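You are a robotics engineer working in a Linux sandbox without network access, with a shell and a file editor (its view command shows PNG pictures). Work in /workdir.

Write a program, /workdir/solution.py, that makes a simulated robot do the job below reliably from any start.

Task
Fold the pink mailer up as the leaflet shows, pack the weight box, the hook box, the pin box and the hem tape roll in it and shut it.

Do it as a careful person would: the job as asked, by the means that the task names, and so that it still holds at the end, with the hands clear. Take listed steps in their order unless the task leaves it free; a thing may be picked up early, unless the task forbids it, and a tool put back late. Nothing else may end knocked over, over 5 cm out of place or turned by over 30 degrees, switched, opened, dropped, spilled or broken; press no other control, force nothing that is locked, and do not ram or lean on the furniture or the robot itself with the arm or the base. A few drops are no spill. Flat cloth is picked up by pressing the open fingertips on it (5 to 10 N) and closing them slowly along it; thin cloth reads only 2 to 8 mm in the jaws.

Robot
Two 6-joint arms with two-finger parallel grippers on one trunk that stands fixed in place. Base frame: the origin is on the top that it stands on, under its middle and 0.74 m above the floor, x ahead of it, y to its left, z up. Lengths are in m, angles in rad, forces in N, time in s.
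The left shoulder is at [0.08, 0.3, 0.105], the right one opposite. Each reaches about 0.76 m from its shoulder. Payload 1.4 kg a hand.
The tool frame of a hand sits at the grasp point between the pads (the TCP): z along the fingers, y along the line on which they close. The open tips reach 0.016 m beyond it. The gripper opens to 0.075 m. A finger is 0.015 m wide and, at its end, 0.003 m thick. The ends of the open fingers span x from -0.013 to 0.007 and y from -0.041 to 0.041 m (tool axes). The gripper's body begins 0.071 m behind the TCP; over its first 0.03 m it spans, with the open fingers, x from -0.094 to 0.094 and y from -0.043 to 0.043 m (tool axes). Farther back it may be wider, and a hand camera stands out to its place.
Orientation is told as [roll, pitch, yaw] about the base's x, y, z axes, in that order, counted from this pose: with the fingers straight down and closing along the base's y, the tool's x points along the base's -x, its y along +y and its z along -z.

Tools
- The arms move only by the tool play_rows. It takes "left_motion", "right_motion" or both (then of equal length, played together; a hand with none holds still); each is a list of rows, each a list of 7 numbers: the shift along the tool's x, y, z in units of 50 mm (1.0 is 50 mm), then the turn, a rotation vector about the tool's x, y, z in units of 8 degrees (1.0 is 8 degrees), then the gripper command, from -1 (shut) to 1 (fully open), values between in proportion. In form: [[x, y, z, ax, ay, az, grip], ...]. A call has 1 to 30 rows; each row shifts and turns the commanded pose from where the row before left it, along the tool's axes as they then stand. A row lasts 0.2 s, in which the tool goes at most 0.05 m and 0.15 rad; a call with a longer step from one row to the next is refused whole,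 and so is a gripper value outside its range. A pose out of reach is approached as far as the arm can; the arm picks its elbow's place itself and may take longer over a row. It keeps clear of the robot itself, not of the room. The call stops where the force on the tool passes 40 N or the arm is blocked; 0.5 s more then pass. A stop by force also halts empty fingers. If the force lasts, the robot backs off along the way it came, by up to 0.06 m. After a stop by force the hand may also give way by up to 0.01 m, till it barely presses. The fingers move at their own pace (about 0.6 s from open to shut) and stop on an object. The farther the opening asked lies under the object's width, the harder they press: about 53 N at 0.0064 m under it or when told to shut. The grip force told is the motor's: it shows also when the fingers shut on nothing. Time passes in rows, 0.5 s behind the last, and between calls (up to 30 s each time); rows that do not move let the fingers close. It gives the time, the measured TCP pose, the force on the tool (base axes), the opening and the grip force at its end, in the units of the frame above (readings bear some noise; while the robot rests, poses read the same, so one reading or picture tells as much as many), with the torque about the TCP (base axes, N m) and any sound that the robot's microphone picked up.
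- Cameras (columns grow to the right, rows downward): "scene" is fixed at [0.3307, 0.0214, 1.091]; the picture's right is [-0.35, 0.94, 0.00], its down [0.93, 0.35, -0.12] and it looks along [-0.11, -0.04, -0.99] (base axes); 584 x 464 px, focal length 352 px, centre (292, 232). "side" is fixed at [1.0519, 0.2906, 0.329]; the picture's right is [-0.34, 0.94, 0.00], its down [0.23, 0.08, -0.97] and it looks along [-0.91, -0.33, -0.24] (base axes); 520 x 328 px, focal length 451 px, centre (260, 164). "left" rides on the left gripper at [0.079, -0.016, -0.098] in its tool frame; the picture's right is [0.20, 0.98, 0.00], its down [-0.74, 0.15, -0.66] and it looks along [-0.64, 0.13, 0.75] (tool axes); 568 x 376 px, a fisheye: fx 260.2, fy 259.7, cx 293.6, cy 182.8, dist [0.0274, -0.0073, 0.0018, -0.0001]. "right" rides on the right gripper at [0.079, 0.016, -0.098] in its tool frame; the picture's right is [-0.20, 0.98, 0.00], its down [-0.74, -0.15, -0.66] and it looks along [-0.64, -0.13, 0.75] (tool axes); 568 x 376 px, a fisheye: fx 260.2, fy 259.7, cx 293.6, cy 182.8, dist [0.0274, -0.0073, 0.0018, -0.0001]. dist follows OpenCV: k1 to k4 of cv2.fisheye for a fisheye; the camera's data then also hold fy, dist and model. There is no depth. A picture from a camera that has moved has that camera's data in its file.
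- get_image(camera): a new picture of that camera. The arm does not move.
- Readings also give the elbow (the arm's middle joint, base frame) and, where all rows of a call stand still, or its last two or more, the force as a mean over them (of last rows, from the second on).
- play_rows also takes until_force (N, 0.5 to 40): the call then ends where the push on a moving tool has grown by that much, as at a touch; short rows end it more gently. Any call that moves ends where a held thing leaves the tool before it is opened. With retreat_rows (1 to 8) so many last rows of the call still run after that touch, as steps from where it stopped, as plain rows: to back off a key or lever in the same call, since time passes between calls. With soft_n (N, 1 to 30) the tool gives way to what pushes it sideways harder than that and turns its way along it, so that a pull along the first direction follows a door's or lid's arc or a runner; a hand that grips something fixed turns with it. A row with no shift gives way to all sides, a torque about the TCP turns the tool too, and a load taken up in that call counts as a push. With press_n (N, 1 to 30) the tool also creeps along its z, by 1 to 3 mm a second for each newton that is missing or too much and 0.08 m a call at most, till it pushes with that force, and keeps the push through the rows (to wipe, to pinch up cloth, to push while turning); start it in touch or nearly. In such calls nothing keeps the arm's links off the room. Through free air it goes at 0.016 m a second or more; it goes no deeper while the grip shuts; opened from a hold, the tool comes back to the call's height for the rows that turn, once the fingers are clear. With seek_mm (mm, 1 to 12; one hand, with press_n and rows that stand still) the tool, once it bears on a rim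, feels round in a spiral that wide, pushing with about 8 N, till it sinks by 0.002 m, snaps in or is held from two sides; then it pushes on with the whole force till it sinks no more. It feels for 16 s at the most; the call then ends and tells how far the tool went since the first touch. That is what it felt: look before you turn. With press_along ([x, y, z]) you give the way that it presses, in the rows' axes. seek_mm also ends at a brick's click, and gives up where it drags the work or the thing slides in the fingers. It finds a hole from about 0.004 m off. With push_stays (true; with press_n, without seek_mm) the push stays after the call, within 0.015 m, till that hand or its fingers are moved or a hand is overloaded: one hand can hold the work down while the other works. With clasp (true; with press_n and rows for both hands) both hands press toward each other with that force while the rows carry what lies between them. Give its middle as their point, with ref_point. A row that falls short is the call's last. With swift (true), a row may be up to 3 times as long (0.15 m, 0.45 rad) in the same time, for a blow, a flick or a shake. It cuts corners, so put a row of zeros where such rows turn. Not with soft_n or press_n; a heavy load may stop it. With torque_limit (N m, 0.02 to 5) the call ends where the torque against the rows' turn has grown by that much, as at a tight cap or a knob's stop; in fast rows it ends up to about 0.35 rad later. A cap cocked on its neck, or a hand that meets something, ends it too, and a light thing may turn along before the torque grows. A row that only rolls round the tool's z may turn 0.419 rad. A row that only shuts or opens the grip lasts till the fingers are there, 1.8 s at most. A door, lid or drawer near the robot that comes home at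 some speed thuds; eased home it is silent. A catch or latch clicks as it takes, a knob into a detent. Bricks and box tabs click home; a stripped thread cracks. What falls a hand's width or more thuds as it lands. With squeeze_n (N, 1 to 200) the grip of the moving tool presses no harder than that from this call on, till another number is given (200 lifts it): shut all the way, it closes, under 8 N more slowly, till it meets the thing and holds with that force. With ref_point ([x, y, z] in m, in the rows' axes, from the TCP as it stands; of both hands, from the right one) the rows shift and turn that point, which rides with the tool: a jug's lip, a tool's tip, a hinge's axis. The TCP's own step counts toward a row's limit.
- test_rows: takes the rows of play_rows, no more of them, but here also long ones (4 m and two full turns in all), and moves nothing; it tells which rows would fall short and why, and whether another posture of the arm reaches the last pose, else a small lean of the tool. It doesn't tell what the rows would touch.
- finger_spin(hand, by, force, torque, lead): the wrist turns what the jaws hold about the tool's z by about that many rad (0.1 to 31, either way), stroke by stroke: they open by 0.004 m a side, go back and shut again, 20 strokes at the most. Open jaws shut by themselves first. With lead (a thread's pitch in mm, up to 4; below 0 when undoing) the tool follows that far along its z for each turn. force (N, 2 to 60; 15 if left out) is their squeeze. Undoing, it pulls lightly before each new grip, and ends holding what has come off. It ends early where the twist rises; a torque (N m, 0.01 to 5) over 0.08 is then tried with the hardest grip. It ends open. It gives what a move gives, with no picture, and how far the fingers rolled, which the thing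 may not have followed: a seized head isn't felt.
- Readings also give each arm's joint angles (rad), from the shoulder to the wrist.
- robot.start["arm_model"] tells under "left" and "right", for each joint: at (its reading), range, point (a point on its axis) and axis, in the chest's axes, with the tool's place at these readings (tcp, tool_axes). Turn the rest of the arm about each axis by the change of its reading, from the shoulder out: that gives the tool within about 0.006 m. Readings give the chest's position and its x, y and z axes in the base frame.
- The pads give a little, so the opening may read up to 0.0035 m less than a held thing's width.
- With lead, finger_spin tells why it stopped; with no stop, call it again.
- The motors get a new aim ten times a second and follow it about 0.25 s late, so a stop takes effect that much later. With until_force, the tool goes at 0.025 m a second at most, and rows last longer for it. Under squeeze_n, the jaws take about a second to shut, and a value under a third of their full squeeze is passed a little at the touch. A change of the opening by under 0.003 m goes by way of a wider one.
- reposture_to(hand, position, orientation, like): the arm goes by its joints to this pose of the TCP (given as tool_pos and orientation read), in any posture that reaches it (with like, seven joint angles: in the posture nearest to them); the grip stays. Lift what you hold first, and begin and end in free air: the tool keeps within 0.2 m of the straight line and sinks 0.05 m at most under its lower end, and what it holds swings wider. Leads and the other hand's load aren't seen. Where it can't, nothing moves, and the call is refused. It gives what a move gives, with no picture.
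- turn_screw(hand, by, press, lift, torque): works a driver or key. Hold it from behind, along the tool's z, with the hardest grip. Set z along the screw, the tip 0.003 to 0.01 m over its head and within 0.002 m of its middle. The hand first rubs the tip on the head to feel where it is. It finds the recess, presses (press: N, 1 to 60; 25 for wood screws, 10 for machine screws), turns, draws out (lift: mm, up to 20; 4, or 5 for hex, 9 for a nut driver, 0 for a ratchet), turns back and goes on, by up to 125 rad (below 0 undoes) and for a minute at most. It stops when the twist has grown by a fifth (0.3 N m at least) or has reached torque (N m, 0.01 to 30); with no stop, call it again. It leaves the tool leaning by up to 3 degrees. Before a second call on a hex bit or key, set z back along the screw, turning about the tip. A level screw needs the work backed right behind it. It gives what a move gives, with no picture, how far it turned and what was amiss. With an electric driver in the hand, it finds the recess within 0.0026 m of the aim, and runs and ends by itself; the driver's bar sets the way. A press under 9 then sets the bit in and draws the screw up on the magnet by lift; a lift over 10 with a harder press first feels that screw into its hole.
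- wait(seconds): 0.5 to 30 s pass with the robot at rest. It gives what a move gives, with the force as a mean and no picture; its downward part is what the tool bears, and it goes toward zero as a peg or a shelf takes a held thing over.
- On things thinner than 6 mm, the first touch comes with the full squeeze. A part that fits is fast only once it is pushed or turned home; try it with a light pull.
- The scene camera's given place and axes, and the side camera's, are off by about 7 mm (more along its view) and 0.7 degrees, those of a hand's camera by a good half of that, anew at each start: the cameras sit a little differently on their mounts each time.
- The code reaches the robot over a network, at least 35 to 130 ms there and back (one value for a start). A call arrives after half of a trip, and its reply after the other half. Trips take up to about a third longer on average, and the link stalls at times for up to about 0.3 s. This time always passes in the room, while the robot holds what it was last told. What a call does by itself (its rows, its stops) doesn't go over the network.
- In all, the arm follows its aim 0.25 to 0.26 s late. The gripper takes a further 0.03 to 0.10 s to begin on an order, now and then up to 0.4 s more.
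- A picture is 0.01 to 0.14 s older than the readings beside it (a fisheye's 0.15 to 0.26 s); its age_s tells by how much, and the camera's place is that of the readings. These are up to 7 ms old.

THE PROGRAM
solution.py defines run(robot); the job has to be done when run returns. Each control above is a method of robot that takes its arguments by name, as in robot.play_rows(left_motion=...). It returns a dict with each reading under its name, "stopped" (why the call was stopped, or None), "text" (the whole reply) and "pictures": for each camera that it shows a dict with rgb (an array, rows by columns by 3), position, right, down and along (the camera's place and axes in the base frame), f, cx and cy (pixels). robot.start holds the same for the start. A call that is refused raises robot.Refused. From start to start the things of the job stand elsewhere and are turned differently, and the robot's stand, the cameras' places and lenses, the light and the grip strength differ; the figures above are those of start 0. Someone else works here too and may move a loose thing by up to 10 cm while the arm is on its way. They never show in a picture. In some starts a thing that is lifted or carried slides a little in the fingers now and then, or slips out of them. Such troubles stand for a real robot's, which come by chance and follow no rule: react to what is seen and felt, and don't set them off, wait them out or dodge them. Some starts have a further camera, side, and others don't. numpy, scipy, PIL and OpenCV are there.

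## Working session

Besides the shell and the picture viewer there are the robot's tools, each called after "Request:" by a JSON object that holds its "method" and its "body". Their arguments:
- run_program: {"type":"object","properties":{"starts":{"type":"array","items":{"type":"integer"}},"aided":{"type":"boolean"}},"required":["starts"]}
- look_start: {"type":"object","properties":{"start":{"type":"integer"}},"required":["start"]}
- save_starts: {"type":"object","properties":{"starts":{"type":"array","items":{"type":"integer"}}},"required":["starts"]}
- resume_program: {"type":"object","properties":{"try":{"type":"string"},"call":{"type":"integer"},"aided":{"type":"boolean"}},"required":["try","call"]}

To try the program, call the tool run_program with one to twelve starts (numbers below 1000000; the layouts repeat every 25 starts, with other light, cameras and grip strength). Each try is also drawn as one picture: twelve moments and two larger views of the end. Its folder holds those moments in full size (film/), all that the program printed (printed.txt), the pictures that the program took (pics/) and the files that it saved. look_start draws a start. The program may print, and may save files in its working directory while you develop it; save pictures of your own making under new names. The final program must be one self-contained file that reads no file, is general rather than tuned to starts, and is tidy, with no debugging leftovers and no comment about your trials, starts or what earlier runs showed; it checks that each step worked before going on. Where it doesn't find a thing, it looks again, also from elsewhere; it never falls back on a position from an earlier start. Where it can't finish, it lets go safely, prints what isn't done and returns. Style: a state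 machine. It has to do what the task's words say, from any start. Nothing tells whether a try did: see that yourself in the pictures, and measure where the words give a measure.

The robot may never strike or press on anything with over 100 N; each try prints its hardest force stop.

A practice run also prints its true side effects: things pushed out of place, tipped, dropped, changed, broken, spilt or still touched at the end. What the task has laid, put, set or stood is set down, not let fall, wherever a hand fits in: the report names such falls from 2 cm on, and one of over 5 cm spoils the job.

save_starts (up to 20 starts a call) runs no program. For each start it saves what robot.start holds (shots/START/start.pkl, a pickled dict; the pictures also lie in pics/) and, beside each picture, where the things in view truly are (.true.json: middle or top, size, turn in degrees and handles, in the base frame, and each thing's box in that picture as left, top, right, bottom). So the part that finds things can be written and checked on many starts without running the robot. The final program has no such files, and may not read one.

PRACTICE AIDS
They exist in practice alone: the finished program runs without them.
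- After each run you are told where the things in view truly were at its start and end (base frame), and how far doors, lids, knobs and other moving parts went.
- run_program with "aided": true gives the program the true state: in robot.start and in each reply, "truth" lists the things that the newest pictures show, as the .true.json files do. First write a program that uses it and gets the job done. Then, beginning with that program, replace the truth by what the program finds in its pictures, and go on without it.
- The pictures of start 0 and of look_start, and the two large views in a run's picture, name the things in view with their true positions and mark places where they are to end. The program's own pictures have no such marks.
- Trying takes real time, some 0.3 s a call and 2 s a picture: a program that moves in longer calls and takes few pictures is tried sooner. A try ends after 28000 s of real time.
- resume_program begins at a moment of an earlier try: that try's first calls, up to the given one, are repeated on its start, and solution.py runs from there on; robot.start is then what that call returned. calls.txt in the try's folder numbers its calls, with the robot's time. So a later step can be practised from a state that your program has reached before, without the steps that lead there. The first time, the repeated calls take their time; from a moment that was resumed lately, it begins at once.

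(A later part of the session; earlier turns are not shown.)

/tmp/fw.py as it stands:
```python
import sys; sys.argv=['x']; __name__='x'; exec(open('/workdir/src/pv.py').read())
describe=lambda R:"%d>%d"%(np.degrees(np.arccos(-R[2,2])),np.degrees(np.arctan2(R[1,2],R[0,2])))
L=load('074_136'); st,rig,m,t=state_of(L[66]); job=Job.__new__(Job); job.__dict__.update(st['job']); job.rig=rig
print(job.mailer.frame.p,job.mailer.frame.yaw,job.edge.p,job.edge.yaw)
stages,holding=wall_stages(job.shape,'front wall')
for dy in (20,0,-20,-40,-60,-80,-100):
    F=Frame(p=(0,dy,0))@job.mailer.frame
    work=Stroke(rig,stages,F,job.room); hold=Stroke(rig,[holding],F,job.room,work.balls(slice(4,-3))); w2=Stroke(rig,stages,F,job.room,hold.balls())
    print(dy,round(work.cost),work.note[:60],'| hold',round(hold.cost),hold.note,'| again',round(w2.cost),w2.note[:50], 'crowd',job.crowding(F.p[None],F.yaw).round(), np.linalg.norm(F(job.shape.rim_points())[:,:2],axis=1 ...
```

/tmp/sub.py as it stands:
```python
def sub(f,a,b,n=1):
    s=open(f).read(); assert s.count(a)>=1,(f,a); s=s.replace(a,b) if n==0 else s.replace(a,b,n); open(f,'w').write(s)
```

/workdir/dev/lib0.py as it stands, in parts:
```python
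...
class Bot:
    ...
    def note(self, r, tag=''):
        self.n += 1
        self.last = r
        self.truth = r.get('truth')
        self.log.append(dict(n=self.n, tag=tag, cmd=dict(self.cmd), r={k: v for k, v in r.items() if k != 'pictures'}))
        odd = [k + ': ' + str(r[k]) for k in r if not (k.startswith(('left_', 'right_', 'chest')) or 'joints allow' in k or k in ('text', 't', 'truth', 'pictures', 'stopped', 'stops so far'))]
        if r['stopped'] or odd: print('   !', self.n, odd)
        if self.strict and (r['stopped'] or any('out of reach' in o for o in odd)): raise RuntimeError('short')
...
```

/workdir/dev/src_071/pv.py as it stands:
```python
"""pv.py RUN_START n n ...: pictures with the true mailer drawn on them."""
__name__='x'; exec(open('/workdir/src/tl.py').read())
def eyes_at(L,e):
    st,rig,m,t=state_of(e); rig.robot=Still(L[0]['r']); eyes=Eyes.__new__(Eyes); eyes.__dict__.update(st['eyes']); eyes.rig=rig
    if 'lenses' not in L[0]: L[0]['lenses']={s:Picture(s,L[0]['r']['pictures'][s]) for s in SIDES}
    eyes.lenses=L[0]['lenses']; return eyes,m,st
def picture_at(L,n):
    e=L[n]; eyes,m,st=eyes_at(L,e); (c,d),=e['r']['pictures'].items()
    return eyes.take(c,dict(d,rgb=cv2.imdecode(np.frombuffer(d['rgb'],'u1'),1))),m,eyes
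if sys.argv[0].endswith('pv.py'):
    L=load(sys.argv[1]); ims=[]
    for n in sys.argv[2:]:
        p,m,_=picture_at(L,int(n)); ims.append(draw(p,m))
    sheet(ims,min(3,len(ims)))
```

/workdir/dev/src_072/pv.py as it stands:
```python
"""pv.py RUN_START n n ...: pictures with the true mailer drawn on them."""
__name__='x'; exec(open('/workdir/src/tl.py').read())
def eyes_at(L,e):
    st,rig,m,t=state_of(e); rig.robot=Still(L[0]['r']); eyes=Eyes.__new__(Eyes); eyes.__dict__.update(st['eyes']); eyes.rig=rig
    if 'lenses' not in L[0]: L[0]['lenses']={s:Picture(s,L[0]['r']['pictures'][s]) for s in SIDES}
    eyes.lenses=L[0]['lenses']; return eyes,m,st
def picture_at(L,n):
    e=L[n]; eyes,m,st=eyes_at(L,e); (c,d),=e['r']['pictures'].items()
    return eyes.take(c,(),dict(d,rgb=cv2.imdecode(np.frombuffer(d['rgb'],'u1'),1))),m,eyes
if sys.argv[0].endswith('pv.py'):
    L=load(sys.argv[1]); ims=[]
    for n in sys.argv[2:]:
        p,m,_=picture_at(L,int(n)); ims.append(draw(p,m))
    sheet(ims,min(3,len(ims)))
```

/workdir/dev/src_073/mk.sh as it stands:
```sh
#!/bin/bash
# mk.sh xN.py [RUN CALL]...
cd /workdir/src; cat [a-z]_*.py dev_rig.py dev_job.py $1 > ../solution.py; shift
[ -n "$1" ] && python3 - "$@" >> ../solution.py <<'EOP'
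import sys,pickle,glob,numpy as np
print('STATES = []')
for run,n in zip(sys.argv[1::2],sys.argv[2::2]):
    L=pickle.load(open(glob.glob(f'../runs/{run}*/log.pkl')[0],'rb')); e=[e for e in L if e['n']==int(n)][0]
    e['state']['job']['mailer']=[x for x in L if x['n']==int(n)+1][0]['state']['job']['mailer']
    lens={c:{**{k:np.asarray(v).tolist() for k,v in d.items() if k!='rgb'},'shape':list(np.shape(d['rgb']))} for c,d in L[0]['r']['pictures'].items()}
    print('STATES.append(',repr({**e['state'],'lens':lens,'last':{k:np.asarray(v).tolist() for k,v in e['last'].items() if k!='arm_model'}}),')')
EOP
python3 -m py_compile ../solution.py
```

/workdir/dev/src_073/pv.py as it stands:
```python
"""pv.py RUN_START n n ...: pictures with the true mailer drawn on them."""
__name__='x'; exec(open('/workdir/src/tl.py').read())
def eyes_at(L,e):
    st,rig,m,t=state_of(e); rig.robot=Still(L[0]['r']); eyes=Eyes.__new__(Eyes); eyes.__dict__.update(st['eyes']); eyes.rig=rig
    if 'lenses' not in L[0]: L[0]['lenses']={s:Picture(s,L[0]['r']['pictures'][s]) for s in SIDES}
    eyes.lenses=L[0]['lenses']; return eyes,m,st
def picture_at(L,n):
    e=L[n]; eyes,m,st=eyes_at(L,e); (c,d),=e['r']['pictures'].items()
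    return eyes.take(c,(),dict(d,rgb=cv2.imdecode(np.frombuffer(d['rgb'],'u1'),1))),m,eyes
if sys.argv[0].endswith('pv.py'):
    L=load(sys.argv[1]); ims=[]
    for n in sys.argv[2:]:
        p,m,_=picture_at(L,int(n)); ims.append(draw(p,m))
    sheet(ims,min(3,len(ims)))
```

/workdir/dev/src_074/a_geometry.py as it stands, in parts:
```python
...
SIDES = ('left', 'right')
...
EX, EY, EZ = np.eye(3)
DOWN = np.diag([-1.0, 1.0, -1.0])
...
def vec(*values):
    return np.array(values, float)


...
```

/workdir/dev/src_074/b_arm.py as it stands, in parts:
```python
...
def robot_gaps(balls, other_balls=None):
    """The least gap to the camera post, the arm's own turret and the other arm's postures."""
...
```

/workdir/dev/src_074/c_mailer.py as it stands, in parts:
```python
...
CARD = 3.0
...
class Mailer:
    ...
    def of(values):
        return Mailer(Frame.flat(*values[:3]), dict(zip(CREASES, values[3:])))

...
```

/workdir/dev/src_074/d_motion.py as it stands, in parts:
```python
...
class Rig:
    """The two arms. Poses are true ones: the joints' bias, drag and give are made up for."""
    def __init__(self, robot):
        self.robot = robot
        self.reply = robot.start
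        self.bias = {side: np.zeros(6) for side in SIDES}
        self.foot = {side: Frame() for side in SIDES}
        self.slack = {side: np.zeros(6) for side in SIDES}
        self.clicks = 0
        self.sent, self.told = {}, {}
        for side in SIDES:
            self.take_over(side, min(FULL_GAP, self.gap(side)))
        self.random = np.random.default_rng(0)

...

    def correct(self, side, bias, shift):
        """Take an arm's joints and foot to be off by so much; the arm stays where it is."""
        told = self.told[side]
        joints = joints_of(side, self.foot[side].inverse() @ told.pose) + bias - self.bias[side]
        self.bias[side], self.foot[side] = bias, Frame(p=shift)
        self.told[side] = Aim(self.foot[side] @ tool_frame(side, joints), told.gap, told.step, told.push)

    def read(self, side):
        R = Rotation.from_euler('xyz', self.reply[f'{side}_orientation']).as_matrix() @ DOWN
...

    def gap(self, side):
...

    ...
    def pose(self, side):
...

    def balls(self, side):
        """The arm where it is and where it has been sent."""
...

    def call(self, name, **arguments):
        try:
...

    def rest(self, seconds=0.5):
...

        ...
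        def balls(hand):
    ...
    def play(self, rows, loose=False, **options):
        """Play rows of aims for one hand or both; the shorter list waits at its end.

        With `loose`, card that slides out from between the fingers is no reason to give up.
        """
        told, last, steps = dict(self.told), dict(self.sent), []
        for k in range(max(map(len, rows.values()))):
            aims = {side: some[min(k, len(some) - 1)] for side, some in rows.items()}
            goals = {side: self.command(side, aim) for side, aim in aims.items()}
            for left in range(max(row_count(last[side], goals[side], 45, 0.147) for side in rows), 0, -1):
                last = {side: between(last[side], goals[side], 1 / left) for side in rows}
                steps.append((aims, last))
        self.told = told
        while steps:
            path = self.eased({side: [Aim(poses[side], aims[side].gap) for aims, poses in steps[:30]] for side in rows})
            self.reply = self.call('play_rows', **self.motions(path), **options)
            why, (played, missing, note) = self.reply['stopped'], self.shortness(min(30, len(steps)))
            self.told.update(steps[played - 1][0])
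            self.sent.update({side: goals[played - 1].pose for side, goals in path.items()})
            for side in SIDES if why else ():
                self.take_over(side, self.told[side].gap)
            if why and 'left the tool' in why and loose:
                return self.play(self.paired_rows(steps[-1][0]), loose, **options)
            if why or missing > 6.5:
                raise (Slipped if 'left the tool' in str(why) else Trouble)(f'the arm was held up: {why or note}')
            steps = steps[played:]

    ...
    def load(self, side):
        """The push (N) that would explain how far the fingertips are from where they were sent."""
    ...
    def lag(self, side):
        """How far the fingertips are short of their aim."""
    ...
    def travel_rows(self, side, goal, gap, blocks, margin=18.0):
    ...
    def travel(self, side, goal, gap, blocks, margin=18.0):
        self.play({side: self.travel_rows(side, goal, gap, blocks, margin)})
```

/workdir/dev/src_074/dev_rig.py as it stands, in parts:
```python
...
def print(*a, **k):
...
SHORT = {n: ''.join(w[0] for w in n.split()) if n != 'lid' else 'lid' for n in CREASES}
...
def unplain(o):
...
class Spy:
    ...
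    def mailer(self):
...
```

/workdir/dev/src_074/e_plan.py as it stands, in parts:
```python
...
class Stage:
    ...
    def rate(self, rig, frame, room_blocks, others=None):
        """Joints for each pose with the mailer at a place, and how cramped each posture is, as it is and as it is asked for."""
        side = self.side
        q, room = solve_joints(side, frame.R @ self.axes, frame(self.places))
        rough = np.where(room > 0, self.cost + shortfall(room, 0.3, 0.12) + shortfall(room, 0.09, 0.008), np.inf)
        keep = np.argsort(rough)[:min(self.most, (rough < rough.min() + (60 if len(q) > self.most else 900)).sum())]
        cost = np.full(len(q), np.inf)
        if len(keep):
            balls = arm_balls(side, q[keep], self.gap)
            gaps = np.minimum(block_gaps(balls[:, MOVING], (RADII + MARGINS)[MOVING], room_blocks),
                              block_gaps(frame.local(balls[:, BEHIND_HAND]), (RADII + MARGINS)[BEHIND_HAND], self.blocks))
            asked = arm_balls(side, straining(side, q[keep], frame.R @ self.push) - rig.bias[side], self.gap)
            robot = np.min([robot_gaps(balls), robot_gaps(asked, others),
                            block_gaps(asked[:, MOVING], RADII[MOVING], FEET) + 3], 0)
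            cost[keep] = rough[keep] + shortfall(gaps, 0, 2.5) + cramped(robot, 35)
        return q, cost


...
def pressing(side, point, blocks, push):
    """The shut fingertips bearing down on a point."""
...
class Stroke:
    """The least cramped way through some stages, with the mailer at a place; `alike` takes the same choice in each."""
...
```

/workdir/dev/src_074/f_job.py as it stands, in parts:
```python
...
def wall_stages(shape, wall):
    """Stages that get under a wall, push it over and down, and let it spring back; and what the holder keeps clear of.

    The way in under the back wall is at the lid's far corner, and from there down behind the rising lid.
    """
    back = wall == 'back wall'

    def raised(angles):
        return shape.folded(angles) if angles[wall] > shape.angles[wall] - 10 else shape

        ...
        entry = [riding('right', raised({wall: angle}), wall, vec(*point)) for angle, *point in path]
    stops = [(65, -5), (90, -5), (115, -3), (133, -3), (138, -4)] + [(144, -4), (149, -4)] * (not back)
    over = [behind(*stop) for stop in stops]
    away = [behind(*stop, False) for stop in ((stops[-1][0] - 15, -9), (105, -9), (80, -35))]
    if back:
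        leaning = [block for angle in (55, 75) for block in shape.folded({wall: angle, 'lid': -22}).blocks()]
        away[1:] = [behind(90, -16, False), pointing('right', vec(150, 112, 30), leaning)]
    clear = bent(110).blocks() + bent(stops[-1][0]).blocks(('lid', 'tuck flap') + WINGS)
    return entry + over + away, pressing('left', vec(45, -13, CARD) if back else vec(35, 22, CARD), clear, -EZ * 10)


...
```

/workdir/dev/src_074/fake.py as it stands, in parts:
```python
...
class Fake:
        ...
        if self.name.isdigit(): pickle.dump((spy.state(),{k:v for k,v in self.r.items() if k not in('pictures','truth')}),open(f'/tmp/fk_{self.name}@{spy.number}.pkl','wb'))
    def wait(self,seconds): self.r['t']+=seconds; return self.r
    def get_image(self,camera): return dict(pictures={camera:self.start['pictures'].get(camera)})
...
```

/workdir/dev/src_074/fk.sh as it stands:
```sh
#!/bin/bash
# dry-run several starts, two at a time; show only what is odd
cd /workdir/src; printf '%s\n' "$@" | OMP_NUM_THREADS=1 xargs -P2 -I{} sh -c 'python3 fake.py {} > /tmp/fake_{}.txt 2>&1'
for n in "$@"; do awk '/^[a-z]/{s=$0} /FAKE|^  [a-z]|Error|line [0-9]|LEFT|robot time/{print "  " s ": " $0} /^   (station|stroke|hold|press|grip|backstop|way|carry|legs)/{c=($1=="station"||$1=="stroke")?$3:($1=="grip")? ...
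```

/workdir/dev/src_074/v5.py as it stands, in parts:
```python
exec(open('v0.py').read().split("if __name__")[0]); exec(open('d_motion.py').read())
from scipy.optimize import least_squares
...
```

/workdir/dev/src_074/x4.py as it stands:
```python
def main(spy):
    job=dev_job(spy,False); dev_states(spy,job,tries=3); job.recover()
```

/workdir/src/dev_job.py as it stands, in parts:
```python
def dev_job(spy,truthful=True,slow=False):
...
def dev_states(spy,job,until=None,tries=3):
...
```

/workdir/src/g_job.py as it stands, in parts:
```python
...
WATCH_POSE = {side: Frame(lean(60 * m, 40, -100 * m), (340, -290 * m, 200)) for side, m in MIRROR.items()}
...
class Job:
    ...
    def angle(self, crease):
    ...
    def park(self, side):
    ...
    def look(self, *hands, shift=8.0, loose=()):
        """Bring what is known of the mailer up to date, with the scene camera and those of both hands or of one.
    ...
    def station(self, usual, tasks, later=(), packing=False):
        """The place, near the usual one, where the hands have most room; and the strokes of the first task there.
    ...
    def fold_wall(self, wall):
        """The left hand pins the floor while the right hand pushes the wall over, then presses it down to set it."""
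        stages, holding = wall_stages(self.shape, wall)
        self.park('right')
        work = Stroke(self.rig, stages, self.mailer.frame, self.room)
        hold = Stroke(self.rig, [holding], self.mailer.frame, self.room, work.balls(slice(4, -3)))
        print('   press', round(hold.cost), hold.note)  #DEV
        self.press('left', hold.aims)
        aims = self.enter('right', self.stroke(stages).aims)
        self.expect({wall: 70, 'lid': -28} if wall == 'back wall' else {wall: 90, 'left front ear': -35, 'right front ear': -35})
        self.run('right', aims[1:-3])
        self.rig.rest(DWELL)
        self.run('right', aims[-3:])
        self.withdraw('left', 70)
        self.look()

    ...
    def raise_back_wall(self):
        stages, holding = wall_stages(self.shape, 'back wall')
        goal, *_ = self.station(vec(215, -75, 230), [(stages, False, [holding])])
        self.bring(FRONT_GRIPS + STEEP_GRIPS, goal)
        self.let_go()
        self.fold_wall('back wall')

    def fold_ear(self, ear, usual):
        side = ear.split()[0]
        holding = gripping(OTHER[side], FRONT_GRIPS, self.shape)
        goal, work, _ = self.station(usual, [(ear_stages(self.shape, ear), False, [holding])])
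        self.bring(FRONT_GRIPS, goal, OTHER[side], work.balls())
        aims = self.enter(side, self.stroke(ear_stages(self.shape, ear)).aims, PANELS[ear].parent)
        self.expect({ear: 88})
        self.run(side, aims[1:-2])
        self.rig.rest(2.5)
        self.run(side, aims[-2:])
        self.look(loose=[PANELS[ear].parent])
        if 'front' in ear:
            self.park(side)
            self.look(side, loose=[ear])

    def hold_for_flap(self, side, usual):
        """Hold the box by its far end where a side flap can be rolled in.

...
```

View /workdir/dev/v.png

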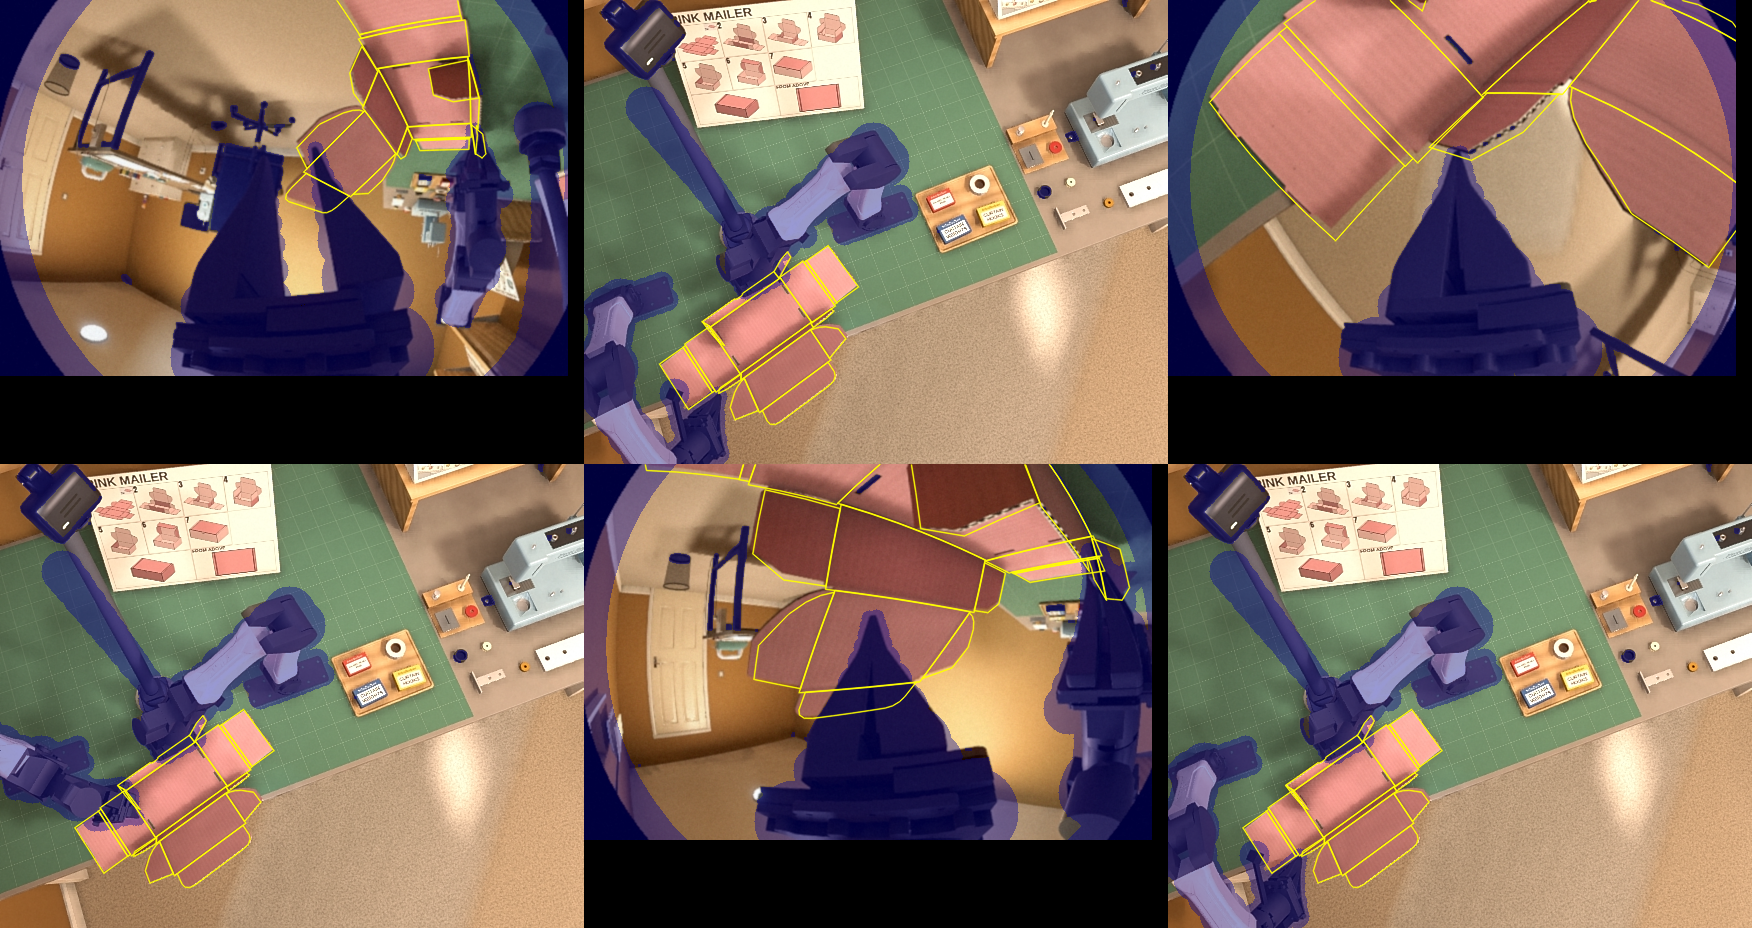

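```bash
cd /workdir/src; cat > /tmp/off.py <<'EOF'
import sys; args=sys.argv[1:]; sys.argv=['x']; __name__='x'; exec(open('/workdir/src/pv.py').read())
for run in args:
    L=load(run); out=[]; last={s:0 for s in SIDES}
    for e in L[45:]:
        if e['r'].get('stopped'): out.append(f"{e['n']}:STOP({e['r']['stopped'][:70]}|{'commanded' in e['r']['stopped']})")
        if any('out of reach' in k for k in e['r']): out.append(f"{e['n']}:SHORT")
        if e['name']!='get_image': continue
        rig=Rig.__new__(Rig); rig.__dict__.update(unplain(e['state']['rig'])); rig.reply=e['last']
        for s in SIDES:
            if np.linalg.norm(rig.told[s].pose.p-WATCH_POSE[s].p)<5:
                d=np.linalg.norm(rig.lag(s))
                if abs(d-last[s])>4.5: out.append(f"{e['n']}{s[0]}:{d:.0f}"); last[s]=d
    print(run,*out)
EOF
OMP_NUM_THREADS=1 python3 /tmp/off.py $(cat /tmp/rl) | cut -c1-420; sed -n 1,75p dev_rig.py | cut -c1-220
```

```text
073_100 318:STOP(stopped in row 2 (right hand): the held thing left the tool; the comma|True) 357r:5
073_103 522l:5
073_106
073_107
073_108 182r:5
073_112 189:SHORT 205l:6
073_113
073_114
073_115 202:STOP(stopped in row 8 (left hand): the force on the tool passed its limit a|True) 214l:6 264:STOP(stopped in row 6 (left hand): the held thing left the tool; the comman|True) 275:STOP(stopped in row 2 (left hand): the force on the tool passed its limit a|True) 338:STOP(stopped in row 7 (left hand): the held thing left the tool; the comman|True) 341:STOP(stopped in row 5 (left hand): the held thing left th
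073_116
073_117 318:STOP(stopped in row 4 (right hand): the held thing left the tool; the comma|True) 384r:5
073_118 482l:5 583:STOP(stopped in row 5 (right hand): the held thing left the tool; the comma|True) 593r:7 630:STOP(stopped in row 1 (right hand): the held thing left the tool; the comma|True)
074_100
074_106
074_108 173r:8 187r:2 215l:5 316:STOP(stopped in row 2 (left hand): the held thing left the tool; the comman|True)
074_115
074_117
074_118
074_126
074_128 278:STOP(stopped in row 2 (left hand): the held thing left the tool; the comman|True) 282:STOP(stopped in row 3 (left hand): the held thing left the tool; the comman|True)
074_132 184l:5 282:STOP(stopped in row 1 (right hand): the held thing left the tool; the comma|True)
074_134 366r:5
074_136 76:STOP(stopped in row 18 (right hand): the arm was blocked (hand on something|True) 90r:12 184:SHORT 194r:24 234l:5
074_137 148r:5


import pickle, builtins, time, base64, zlib, traceback
_out = open('out.txt', 'w')
def print(*a, **k):
    builtins.print(*a, **k, file=_out, flush=True)
np.set_printoptions(precision=1, suppress=True, linewidth=200)
LOG = []; LOOKS = []; STATE = None; STATES = []
SHORT = {n: ''.join(w[0] for w in n.split()) if n != 'lid' else 'lid' for n in CREASES}
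def plain(o):
    """Objects as builtins, so that they pickle anywhere."""
    if isinstance(o,(Frame,Mailer,Aim)): return ('@',type(o).__name__,plain(o.__dict__))
    if isinstance(o,Grip): return ('@','Grip',all_grips().index(o))
    if isinstance(o,np.ndarray): return ('@','a',o.tolist())
    if isinstance(o,np.generic): return o.item()
    if isinstance(o,dict): return {k:plain(v) for k,v in o.items()}
    if isinstance(o,(list,tuple)): return type(o)(plain(v) for v in o)
    return o
def unplain(o):
    if isinstance(o,tuple) and o[:1]==('@',):
        if o[1]=='a': return np.array(o[2])
        if o[1]=='Grip': return all_grips()[o[2]]
        x=object.__new__(globals()[o[1]]); x.__dict__.update(unplain(o[2])); return x
    if isinstance(o,dict): return {k:unplain(v) for k,v in o.items()}
    if isinstance(o,(list,tuple)): return type(o)(unplain(v) for v in o)
    return o
def all_grips(): return FRONT_GRIPS+STEEP_GRIPS+sum(EAR_GRIPS.values(),[])+sum(END_GRIPS.values(),[])+sum(TUCK_GRIPS.values(),[])
class Spy:
    """Wraps the robot: logs every call and keeps the newest truth."""
    def __init__(self, robot):
        self.robot, self.start, self.Refused = robot, robot.start, robot.Refused
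        self.job = None; self.n = 0; self.angles = dict.fromkeys(CREASES, 0.0); self.things = {}; self.fresh = set(); self.last = robot.start; self.G=Frame(); self.number=0
        if STATE: self.__dict__.update(unplain(STATE['spy'])); self.start={**STATE['last'],**robot.start,'pictures':{c:dict(d,rgb=np.zeros(d['shape'])) for c,d in STATE['lens'].items()}}; self.last=self.start
        self.take(robot.start); LOG.append(dict(n=self.n, name='start', r=self.start))
    def take(self, r):
        for t in r.get('truth') or []:
            self.things[t['name']] = t
            if t['name'].startswith('pink') and 'now' in t: self.angles[t['name'][12:]] = t['now']; self.fresh.add(t['name'][12:])
    def __getattr__(self, name):
        def call(**kw):
            r = getattr(self.robot, name)(**kw); self.n += 1
            if 'left_tool_pos' in r: self.last = r; self.fresh = set()
            self.take(r); slim={k:v for k,v in r.items() if k not in('truth','text')}
            if name=='get_image': slim['pictures']={c:dict(d,rgb=cv2.imencode('.png',np.asarray(d['rgb']),[cv2.IMWRITE_PNG_COMPRESSION,1])[1].tobytes()) for c,d in r['pictures'].items()}
            LOG.append(dict(n=self.n, name=name, kw=kw, r=slim, last={k:v for k,v in self.last.items() if k not in('truth','text','pictures')}, angles=dict(self.angles), fresh=set(self.fresh), state=self.state()))
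            odd = [k + ': ' + str(r[k])[:150] for k in r if not (k.startswith(('left_', 'right_', 'chest')) or 'joints allow' in k or 'is in reach' in k or k in ('text', 't', 'truth', 'pictures', 'stopped', 'stops so far
            if r.get('stopped') or odd: print('   !', self.n, r.get('stopped'), odd)
            return r
        return call
    def state(self):
        j=self.job; pick=lambda o,*skip:plain({k:v for k,v in o.__dict__.items() if k not in skip and not callable(v) or isinstance(v,Frame)})
        return dict(job=pick(j,'rig','eyes'),rig=pick(j.rig,'robot','reply','random'),eyes=pick(j.eyes,'rig','lenses'),
            spy=plain(dict(n=self.n,G=self.G,number=self.number,angles=self.angles,things={k:v for k,v in self.things.items() if k in ('pink mailer','notions order tray') or k in NOTIONS})))
    def mailer(self):
        t = self.things['pink mailer']
        return Mailer(self.G@Frame.flat(t['centre'][0] * 1e3, t['centre'][1] * 1e3, t['yaw']), self.angles)
    def tell(self, tag='', only=None):
        t = self.things.get('pink mailer')
        if t: print(f'  [{self.n} t={self.last["t"]:.0f}] {tag}', [round(v * 1e3) for v in t['centre'][:2]], t['yaw'], 'tilt', t['tilt'], ' '.join(f'{SHORT[k]}={v:.0f}' for k, v in self.angles.items() if abs(v) > 1.5 and
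def run(robot):
    global STATE
    if STATES:
        print(list(robot.start))
        if 'left_tool_pos' in robot.start: key=lambda S:sum(np.abs(np.subtract(S['last'][k],robot.start[k])).sum() for k in ('left_tool_pos','right_tool_pos'))
        else: key=lambda S:min(abs(S['lens'][c]['f']-d['f'])+abs(S['lens'][c]['cx']-d['cx']) for c,d in robot.start['pictures'].items())
        STATE=min(STATES,key=key)
    spy = Spy(robot)
    try:
        main(spy)
    except Exception:
        print(traceback.format_exc()[-900:])
    finally:
        pickle.dump(LOG, open('log.pkl', 'wb')); pickle.dump(LOOKS, open('looks.pkl', 'wb'))
```

```bash
cd /workdir/src; cat > /tmp/e1.py <<'EOF'
import sys; sys.path.insert(0,'/tmp')
from sub import sub
sub('d_motion.py','''        self.sent, self.told = {}, {}
''','''        self.sent, self.told, self.adrift = {}, {}, []
''')
sub('d_motion.py','''    def correct(self, side, bias, shift):
''','''    def anchor(self, side):
        """After a stop it is known only roughly where the next row starts from; so name that pose outright."""
        if side in self.adrift:
            pose = self.sent[side]
            with suppress(Trouble):
                self.reply = self.call('reposture_to', hand=side, position=(pose.p / 1000).tolist(),
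                                       orientation=Rotation.from_matrix(pose.R @ DOWN).as_euler('xyz').tolist(),
                                       like=list(map(float, self.reply[f'{side}_joint angles'])))
                if not self.reply['stopped']:
                    self.adrift.remove(side)

    def correct(self, side, bias, shift):
''')
sub('d_motion.py','''            for side in SIDES if why else ():
''','''            if why or missing:
                self.adrift = list(SIDES)
            for side in SIDES if why else ():
''')
sub('d_motion.py','''        self.play({side: self.travel_rows(''','''        self.anchor(side)
        self.play({side: self.travel_rows(''')
sub('fake.py','''    def wait(self,seconds)''','''    def reposture_to(self,**kw): return self.r
    def wait(self,seconds)''')
EOF
python3 /tmp/e1.py; cat > x8.py <<'EOF'
def main(spy):
    job=dev_job(spy,False); rig=job.rig; rig.adrift=list(SIDES); rig.rest()
    show=lambda t:print(t,round(spy.last['t'],1),rig.adrift,*[f'{s} lag {rig.lag(s)} read {rig.read(s).p} gap {rig.gap(s):.1f}' for s in SIDES])
    show('before'); rig.anchor('right'); print(spy.last.get('text','')[:600]); show('anchored'); job.park('right'); show('parked'); job.park('left'); rig.anchor('left'); show('left')
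    rig.rest(); job.look(); spy.number=2; dev_states(spy,job,until=5)
EOF
./mk.sh x8.py 074_start136 88; sed -n '86,90p' ../runs/074_start136/calls.txt
```

```text
86 126.6 s get_image
87 126.7 s get_image
88 132.1 s play_rows
89 135.1 s play_rows
90 135.2 s get_image
```

Request:
{"method": "resume_program", "body": {"try": "074_start136", "call": 88, "aided": true}}

```text
start 136: the program ran to its end; ended at 309 s after 97 calls; force stops 0; side effects: hem mailer front is still touched; picture: runs/075_start136/film.png
truly, at the start (base frame, m): pink mailer middle [0.14, 0.09, 0.002], turned 90.0 degrees; weight box middle [0.162, 0.475, 0.014], turned 96.0 degrees; pink mailer inside top [0.136, 0.09, 0.003], turned 90.0 degrees; hook box middle [0.159, 0.577, 0.015], turned 89.0 degrees; pin box middle [0.084, 0.473, 0.014], turned 94.0 degrees; hem tape roll middle [0.08, 0.575, 0.015], turned 92.0 degrees; pink mailer right front ear middle [0.235, 0.214, 0.002], turned to -0.0 degrees (shut 90.0, open 0.0); pink mailer right inner wall middle [0.14, 0.292, 0.002], turned to 0.0 degrees (shut 90.0, open 0.0); pink mailer right wall top middle [0.14, 0.257, 0.002], turned to 0.0 degrees (shut 90.0, open 0.0); pink mailer front wall middle [0.236, 0.09, 0.002], turned to 0.0 degrees (shut 90.0, open 0.0); pink mailer right outer wall middle [0.14, 0.221, 0.002], turned to 0.0 degrees (shut 90.0, open 0.0); pink mailer left front ear middle [0.235, -0.034, 0.002], turned to -0.0 degrees (shut 90.0, open 0.0); pink mailer left inner wall middle [0.14, -0.112, 0.002], turned to 0.0 degrees (shut 90.0, open 0.0); pink mailer left wall top middle [0.14, -0.077, 0.002], turned to 0.0 degrees (shut 90.0, open 0.0); notions order tray middle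 [0.121, 0.525, 0.005], turned 92.0 degrees; pink mailer right back ear middle [0.045, 0.214, 0.002], turned to 0.0 degrees (shut 90.0, open 0.0)
truly, at the end (base frame, m): pink mailer middle [0.208, -0.031, 0.002], turned -75.0 degrees; weight box middle [0.162, 0.475, 0.014], turned 96.0 degrees; pink mailer inside top [0.212, -0.03, 0.003], turned -75.0 degrees; hook box middle [0.159, 0.577, 0.015], turned 89.0 degrees; pin box middle [0.084, 0.473, 0.014], turned 94.0 degrees; hem tape roll middle [0.08, 0.575, 0.015], turned 92.0 degrees; pink mailer left front ear middle [0.096, 0.061, 0.031], turned to -34.3 degrees (shut 90.0, open 0.0); pink mailer right back ear middle [0.289, -0.11, 0.043], turned to 84.1 degrees (shut 90.0, open 0.0); pink mailer front wall middle [0.143, -0.049, 0.034], turned to 84.5 degrees (shut 90.0, open 0.0); pink mailer right front ear middle [0.196, -0.132, 0.035], turned to 91.7 degrees (shut 90.0, open 0.0); pink mailer left outer wall middle [0.173, 0.095, 0.002], turned to 0.4 degrees (shut 90.0, open 0.0); pink mailer right outer wall middle [0.242, -0.157, 0.002], turned to 0.0 degrees (shut 90.0, open 0.0); pink mailer back wall middle [0.287, -0.009, 0.029], turned to 56.7 degrees (shut 90.0, open 0.0); pink mailer right lid wing middle [0.386, -0.097, 0.088], turned to 1.0 degrees (shut 90.0, open 0.0); pink mailer left wall top middle [0.164, 0.13, 0.002], turned to -0.0 degrees (shut 90.0, open 0.0); pink mailer right wall top middle [0.252, -0.192, 0.002], turned to 0.0 degrees (shut 90.0, open 0.0)
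truly, parts that move: pink mailer right front ear turns from 90 (shut) to 0 (open) degrees: -0 at the start, -47.8 to 161.8 on the way, 91.7 at the end; pink mailer right inner wall turns from 90 (shut) to 0 (open) degrees: 0 at the start, 0 to 0 on the way, -0 at the end; pink mailer right wall top turns from 90 (shut) to 0 (open) degrees: 0 at the start, 0 to 0 on the way, 0 at the end; pink mailer front wall turns from 90 (shut) to 0 (open) degrees: 0 at the start, 0 to 150.8 on the way, 84.5 at the end; pink mailer right outer wall turns from 90 (shut) to 0 (open) degrees: 0 at the start, 0 to 1.2 on the way, 0 at the end; pink mailer left front ear turns from 90 (shut) to 0 (open) degrees: -0 at the start, -47.8 to -0 on the way, -34.3 at the end; pink mailer left inner wall turns from 90 (shut) to 0 (open) degrees: 0 at the start, 0 to 0 on the way, 0 at the end; pink mailer left wall top turns from 90 (shut) to 0 (open) degrees: 0 at the start, 0 to 0 on the way, -0 at the end
```

```bash
cd /workdir/src; cut -c1-420 ../runs/075_start136/out.txt | head -40; sed -i "s/, 'crowd',job.crowding(F.p\[None\],F.yaw).round()//" /tmp/fw.py; python3 /tmp/fw.py
```

```text
['stopped', 'text', 't', 'left_tool_pos', 'left_orientation', 'left_wrist_force', 'left_ft_torque', 'left_finger_gap', 'left_gripper_force', 'left_joint angles', 'left_elbow', 'right_tool_pos', 'right_orientation', 'right_wrist_force', 'right_ft_torque', 'right_finger_gap', 'right_gripper_force', 'right_joint angles', 'right_elbow', "left joints allow a turn about the tool's z of", 'chest position', 'chest axes', 'st
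before 133.2 ['left', 'right'] left lag [-138.3 -147.8 -136.4] read [339.7 291.5 200.2] gap 24.1 right lag [ 6.9  8.2 10.7] read [249.6  82.4  72.7] gap 23.8
t: 134.1
left_tool_pos: [0.3397, 0.2915, 0.2002]
left_orientation: [0.238, -0.637, -1.465]
left_wrist_force: [-0.9, -1.2, -0.9]
left_ft_torque: [0.0, 0.0, 0.01]
left_finger_gap: 0.0241
left_gripper_force: 0.1
left_joint angles: [-0.201, -0.159, 0.0, 1.717, 1.356, 0.93, -1.511]
left_elbow: [0.039, 0.2959, 0.3661]
right_tool_pos: [0.2563, 0.0871, 0.0794]
right_orientation: [0.812, -0.368, 0.386]
right_wrist_force: [1.2, 0.5, 0.8]
right_ft_torque: [-0.04, 0.01, -0.07]
right_finger_gap: 0.0241
right_gripper_force: 0.1
right_joint angles: [0.852, 0.258, 0.0, 1.969, 0.209, 1.005, 0.518]
right_elbow:
anchored 134.1 ['left'] left lag [-138.3 -147.8 -136.4] read [339.7 291.5 200.2] gap 24.1 right lag [-0.3  2.7  3.4] read [256.3  87.1  79.4] gap 24.1
parked 137.1 ['left'] left lag [-138.4 -147.7 -136.6] read [339.8 291.5 200.4] gap 24.1 right lag [0.3 0.1 1.5] read [ 344.1 -284.3  206.8] gap 24.1
left 142.1 [] left lag [0.6 0.1 1.6] read [338.7 290.  202.8] gap 24.1 right lag [0.2 0.2 1.1] read [ 344.2 -284.4  207.2] gap 24.1
  [97 t=143] {'lfe': -11, 'rfe': -11, 'fw': 22} [219, 77] 88.0 tilt 0 fw=86
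fold up the back wall
   @ 2 97 143
   station 66 119 [215. -75.] 230 [24, 87]
   way 15
   legs 3.0 [('left', '4>90 c0', [-50.0, -67.0, 36.0], 23)]
  [100 t=154] {'lfe': -8, 'rfe': -11, 'fw': 23} [219, 77] 88.0 tilt 0 
  [105 t=159] {'rfe': -11} [229, 76] 88.0 tilt 1 
  [109 t=165] {'rfe': -9} [210, -75] -130.0 tilt 1 
  [113 t=169] {'rfe': -9} [210, -75] -130.0 tilt 0 
   press 28 28 24>-100 c34
   stroke right 37 0 0 1 1 2 0 0 0 1 3 7 0 0 3 36>71 c138 | 48>85 c144 | 60>79 c128 | 60>79 c149 | 60>94 c170 | 60>109 c-157 | 60>109 c-169 | 60>124 c-163 | 60>109 c175 | 48>103 c144
  [129 t=214]  [210, -75] -130.0 tilt 0 bw=73 lid=-27
fold in the right front ear
   @ 3 129 214
   station 8 22 [240.   5.] 305 [8, 0]
   way 8
   legs 0.0 [('left', '16>14 c178', [-50.0, -67.0, 36.0], 13)]
[235.9  81.1   0. ] 90.10695110194332 [310.7  81.7   0. ] 89.50321752191022
20 32 0 0 8 5 3 1 1 0 1 1 2 0 0 0 48>108 | 59>120 | 48>126 | 36>13 | hold 304 304 24>-59 | again 1830 0 0 8 5 8 90 411 691 203 7 9 337 15 0 48>108 | 59> 11.0
0 30 0 0 7 5 3 1 1 0 0 1 1 0 0 0 48>108 | 59>120 | 48>126 | 36>13 | hold 28 28 24>-59 | again 347 0 0 7 6 3 1 6 48 164 9 9 1 0 0 59>120 | 60>120 | 5 9.0
-20 24 0 1 5 3 1 1 0 0 0 0 1 0 0 0 59>120 | 48>126 | 60>135 | 59>13 | hold 6 6 24>-29 | again 306 0 1 5 3 1 0 6 38 188 26 9 4 0 0 59>120 | 48>126 |  18.0
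-40 22 0 0 4 3 1 1 0 0 0 0 1 0 0 0 59>120 | 48>126 | 60>135 | 59>13 | hold 6 6 24>-59 | again 294 0 0 4 3 1 1 0 10 175 62 10 0 0 0 59>120 | 48>126 | 21.0
-60 21 0 0 3 3 2 1 0 0 0 0 1 0 0 0 59>120 | 48>126 | 60>135 | 59>13 | hold 5 5 24>-59 | again 265 0 0 3 3 2 1 0 9 118 96 11 0 0 0 59>120 | 48>126 |  19.0
-80 23 0 0 3 4 2 1 0 1 0 1 1 0 0 0 59>120 | 48>126 | 60>135 | 59>13 | hold 49 49 24>-29 | again 193 0 0 3 4 2 1 0 6 59 96 9 0 0 0 59>120 | 48>126 | 60 18.0
-100 25 0 0 7 5 3 1 1 0 0 0 1 0 0 0 60>120 | 59>120 | 48>126 | 36>13 | hold 33 33 24>-29 | again 196 0 0 7 5 3 1 1 5 39 114 10 0 0 0 60>120 | 59>120 |  20.0
```

```bash
cd /workdir/src; cat > /tmp/e1.py <<'EOF'
import sys; sys.path.insert(0,'/tmp')
from sub import sub
sub('g_job.py','''            self.park(side)
        self.look()

    def recover''','''            self.park(side)
        self.outcomes = [{wall: 86 for wall in ('front wall', 'back wall') if self.angle(wall) > 100}, {}]
        self.look()

    def recover''')
sub('e_plan.py','''robot = np.min([robot_gaps(balls), robot_gaps(asked, others),''','''robot = np.min([robot_gaps(balls, others if self.push[2] < -9 else None), robot_gaps(asked, others),''')
EOF
python3 /tmp/e1.py; python3 /tmp/fw.py | cut -c1-200
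```

```text
[235.9  81.1   0. ] 90.10695110194332 [310.7  81.7   0. ] 89.50321752191022
20 32 0 0 8 5 3 1 1 0 1 1 2 0 0 0 48>108 | 59>120 | 48>126 | 36>13 | hold 1404 1404 24>-59 | again 2406 0 0 8 5 8 90 411 691 215 261 264 320 21 0 48>108 | 11.0
0 30 0 0 7 5 3 1 1 0 0 1 1 0 0 0 48>108 | 59>120 | 48>126 | 36>13 | hold 1222 1222 24>-59 | again 362 0 0 7 6 3 1 6 48 164 15 18 1 0 0 59>120 | 60>120 | 9.0
-20 24 0 1 5 3 1 1 0 0 0 0 1 0 0 0 59>120 | 48>126 | 60>135 | 59>13 | hold 1634 1634 24>-29 | again 314 0 1 5 3 1 1 0 9 237 26 12 0 0 0 59>120 | 48>126 |  18.0
-40 22 0 0 4 3 1 1 0 0 0 0 1 0 0 0 59>120 | 48>126 | 60>135 | 59>13 | hold 1762 1762 24>-29 | again 247 0 0 4 3 1 1 0 9 147 44 12 0 0 0 59>120 | 48>126 |  21.0
-60 21 0 0 3 3 2 1 0 0 0 0 1 0 0 0 59>120 | 48>126 | 60>135 | 59>13 | hold 1732 1732 24>-29 | again 222 0 0 3 3 2 1 5 23 70 64 26 4 0 0 59>120 | 48>126 |  19.0
-80 23 0 0 3 4 2 1 0 1 0 1 1 0 0 0 59>120 | 48>126 | 60>135 | 59>13 | hold 1846 1846 24>-29 | again 148 0 0 3 4 2 1 0 4 34 75 10 0 0 0 59>120 | 48>126 | 6 18.0
-100 25 0 0 7 5 3 1 1 0 0 0 1 0 0 0 60>120 | 59>120 | 48>126 | 36>13 | hold 1433 1433 24>-29 | again 138 0 0 7 5 3 1 1 4 20 75 10 0 0 0 60>120 | 59>120 | 4 20.0
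```

```bash
cd /workdir/src; cat >> /tmp/fw.py <<'EOF'
print()
F=job.mailer.frame; work=Stroke(rig,stages,F,job.room)
for pt in ((35,22),(60,22),(80,22),(60,40),(80,40),(80,55)):
    h=pressing('left',vec(*pt,CARD),holding.blocks,-EZ*10); hold=Stroke(rig,[h],F,job.room,work.balls(slice(4,-3))); w2=Stroke(rig,stages,F,job.room,hold.balls())
    print(pt,'| hold',round(hold.cost),hold.note,'| again',round(w2.cost),w2.note[:50])
EOF
sed -i 's/for dy in (20,0,-20,-40,-60,-80,-100)/for dy in ()/' /tmp/fw.py; python3 /tmp/fw.py | cut -c1-200; grep -h -A4 'fold up the front' ../runs/07[34]_start*/out.txt | grep -E 'press|stroke right' | awk '{printf "%s ", ($1=="press")?"p"$2:"s"$3}'
```

```text
[235.9  81.1   0. ] 90.10695110194332 [310.7  81.7   0. ] 89.50321752191022

(35, 22) | hold 1222 1222 24>-59 | again 362 0 0 7 6 3 1 6 48 164 15 18 1 0 0 59>120 | 60>120 |
(60, 22) | hold 250 250 24>-29 | again 80 0 0 7 5 3 1 1 6 32 10 6 0 0 0 48>108 | 59>120 | 48
(80, 22) | hold 11 11 24>-59 | again 35 0 0 7 5 3 1 1 1 4 2 3 0 0 0 48>108 | 59>120 | 48>1
(60, 40) | hold 18 18 24>-29 | again 38 0 0 7 5 3 1 1 0 4 4 2 0 0 0 48>108 | 59>120 | 48>1
(80, 40) | hold 3 3 24>-59 | again 30 0 0 7 5 3 1 1 0 0 1 2 0 0 0 48>108 | 59>120 | 48>1
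(80, 55) | hold 3 3 24>-59 | again 30 0 0 7 5 3 1 1 0 0 1 1 0 0 0 48>108 | 59>120 | 48>1
p1 s16 p1 s10 p1 s25 p1 s62 p1 s28 p1 s11 p1 s24 p1 p1 p53 s272 p1 p1 p1 s17 p1 s24 p1 p1 p1 p1 s25 p1 p1 p1 p28 s386 p1 
```

```bash
cd /workdir/src; cat > /tmp/e1.py <<'EOF'
import sys; sys.path.insert(0,'/tmp')
from sub import sub
sub('e_plan.py','''robot = np.min([robot_gaps(balls, others if self.push[2] < -9 else None), robot_gaps(asked, others),''','''robot = np.min([robot_gaps(balls), robot_gaps(asked, others),''')
sub('f_job.py','''    return entry + over + away, pressing('left', vec(45, -13, CARD) if back else vec(35, 22, CARD), clear, -EZ * 10)
''','''    pins = [(45, -13)] if back else [(35, 22), (70, 32)]
    return entry + over + away, [pressing('left', vec(*pin, CARD), clear, -EZ * 10) for pin in pins]
''')
sub('f_job.py',"and let it spring back; and what the holder keeps clear of.","and let it spring back; and where to pin the floor.")
sub('g_job.py','''        stages, holding = wall_stages(self.shape, wall)
        self.park('right')
        work = Stroke(self.rig, stages, self.mailer.frame, self.room)
        hold = Stroke(self.rig, [holding], self.mailer.frame, self.room, work.balls(slice(4, -3)))
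''','''        stages, pins = wall_stages(self.shape, wall)
        self.park('right')
        work = Stroke(self.rig, stages, self.mailer.frame, self.room)
        for pin in pins:
            hold = Stroke(self.rig, [pin], self.mailer.frame, self.room, work.balls(slice(4, -3)))
            if Stroke(self.rig, stages, self.mailer.frame, self.room, hold.balls()).cost < work.cost + 80:
                break
''')
sub('g_job.py','''        stages, holding = wall_stages(self.shape, 'back wall')
        goal, *_ = self.station(vec(215, -75, 230), [(stages, False, [holding])])
''','''        stages, pins = wall_stages(self.shape, 'back wall')
        goal, *_ = self.station(vec(215, -75, 230), [(stages, False, pins)])
''')
EOF
python3 /tmp/e1.py; ./mk.sh x4.py; time ./fk.sh 11 16 4 074_start117:391; grep -A4 'fold up the front' /tmp/fake_11.txt /tmp/fake_16.txt /tmp/fake_4.txt | grep -E 'press|stroke right' | cut -c1-120
```

```text
 shut the lid: LEFT []
 shut the lid: 11 robot time 727 cpu 62.8 tests 2
 set the box between the arms: station 47 81 [235. -60.] 270 [0, 0]
 fold the tuck flap: stroke left 102 0 0 0 4 64 9 1 23 0 0 60>-93 c101 | 61>-8
 shut the lid: LEFT []
 shut the lid: 16 robot time 660 cpu 57.0 tests 9
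 pack the pin box: carry 114 [48, 45, 45, 45, 45, 73, 101, 115, 129, 115, 11
 shut the lid: LEFT []
 shut the lid: 4 robot time 624 cpu 43.3 tests 6
 : File "/workdir/src/fake.py", line 48, in <module>
 : File "/workdir/src/fake.py", line 44, in load_start
 : IndexError: list index out of range
/tmp/fake_11.txt-   press 3 3 24>-59 c-149
/tmp/fake_11.txt-   stroke right 33 0 0 8 6 3 1 1 0 1 1 2 0 0 0 48>108 c172 | 60>119 c-179 | 48>126 c143 | 36>135 c138 |
/tmp/fake_16.txt-   press 1 1 24>-59 c-149
/tmp/fake_16.txt-   stroke right 31 0 0 7 5 3 1 1 0 1 1 2 0 0 0 48>108 c-170 | 60>119 c-162 | 48>126 c173 | 36>135 c167 
/tmp/fake_4.txt-   press 1 1 24>-14 c-121
/tmp/fake_4.txt-   stroke right 7 0 0 0 0 0 0 0 0 0 0 1 0 0 0 48>99 c-134 | 60>104 c-140 | 48>99 c-134 | 36>90 c-128
real	1m41.400s
user	2m42.844s
sys	0m0.657s
```

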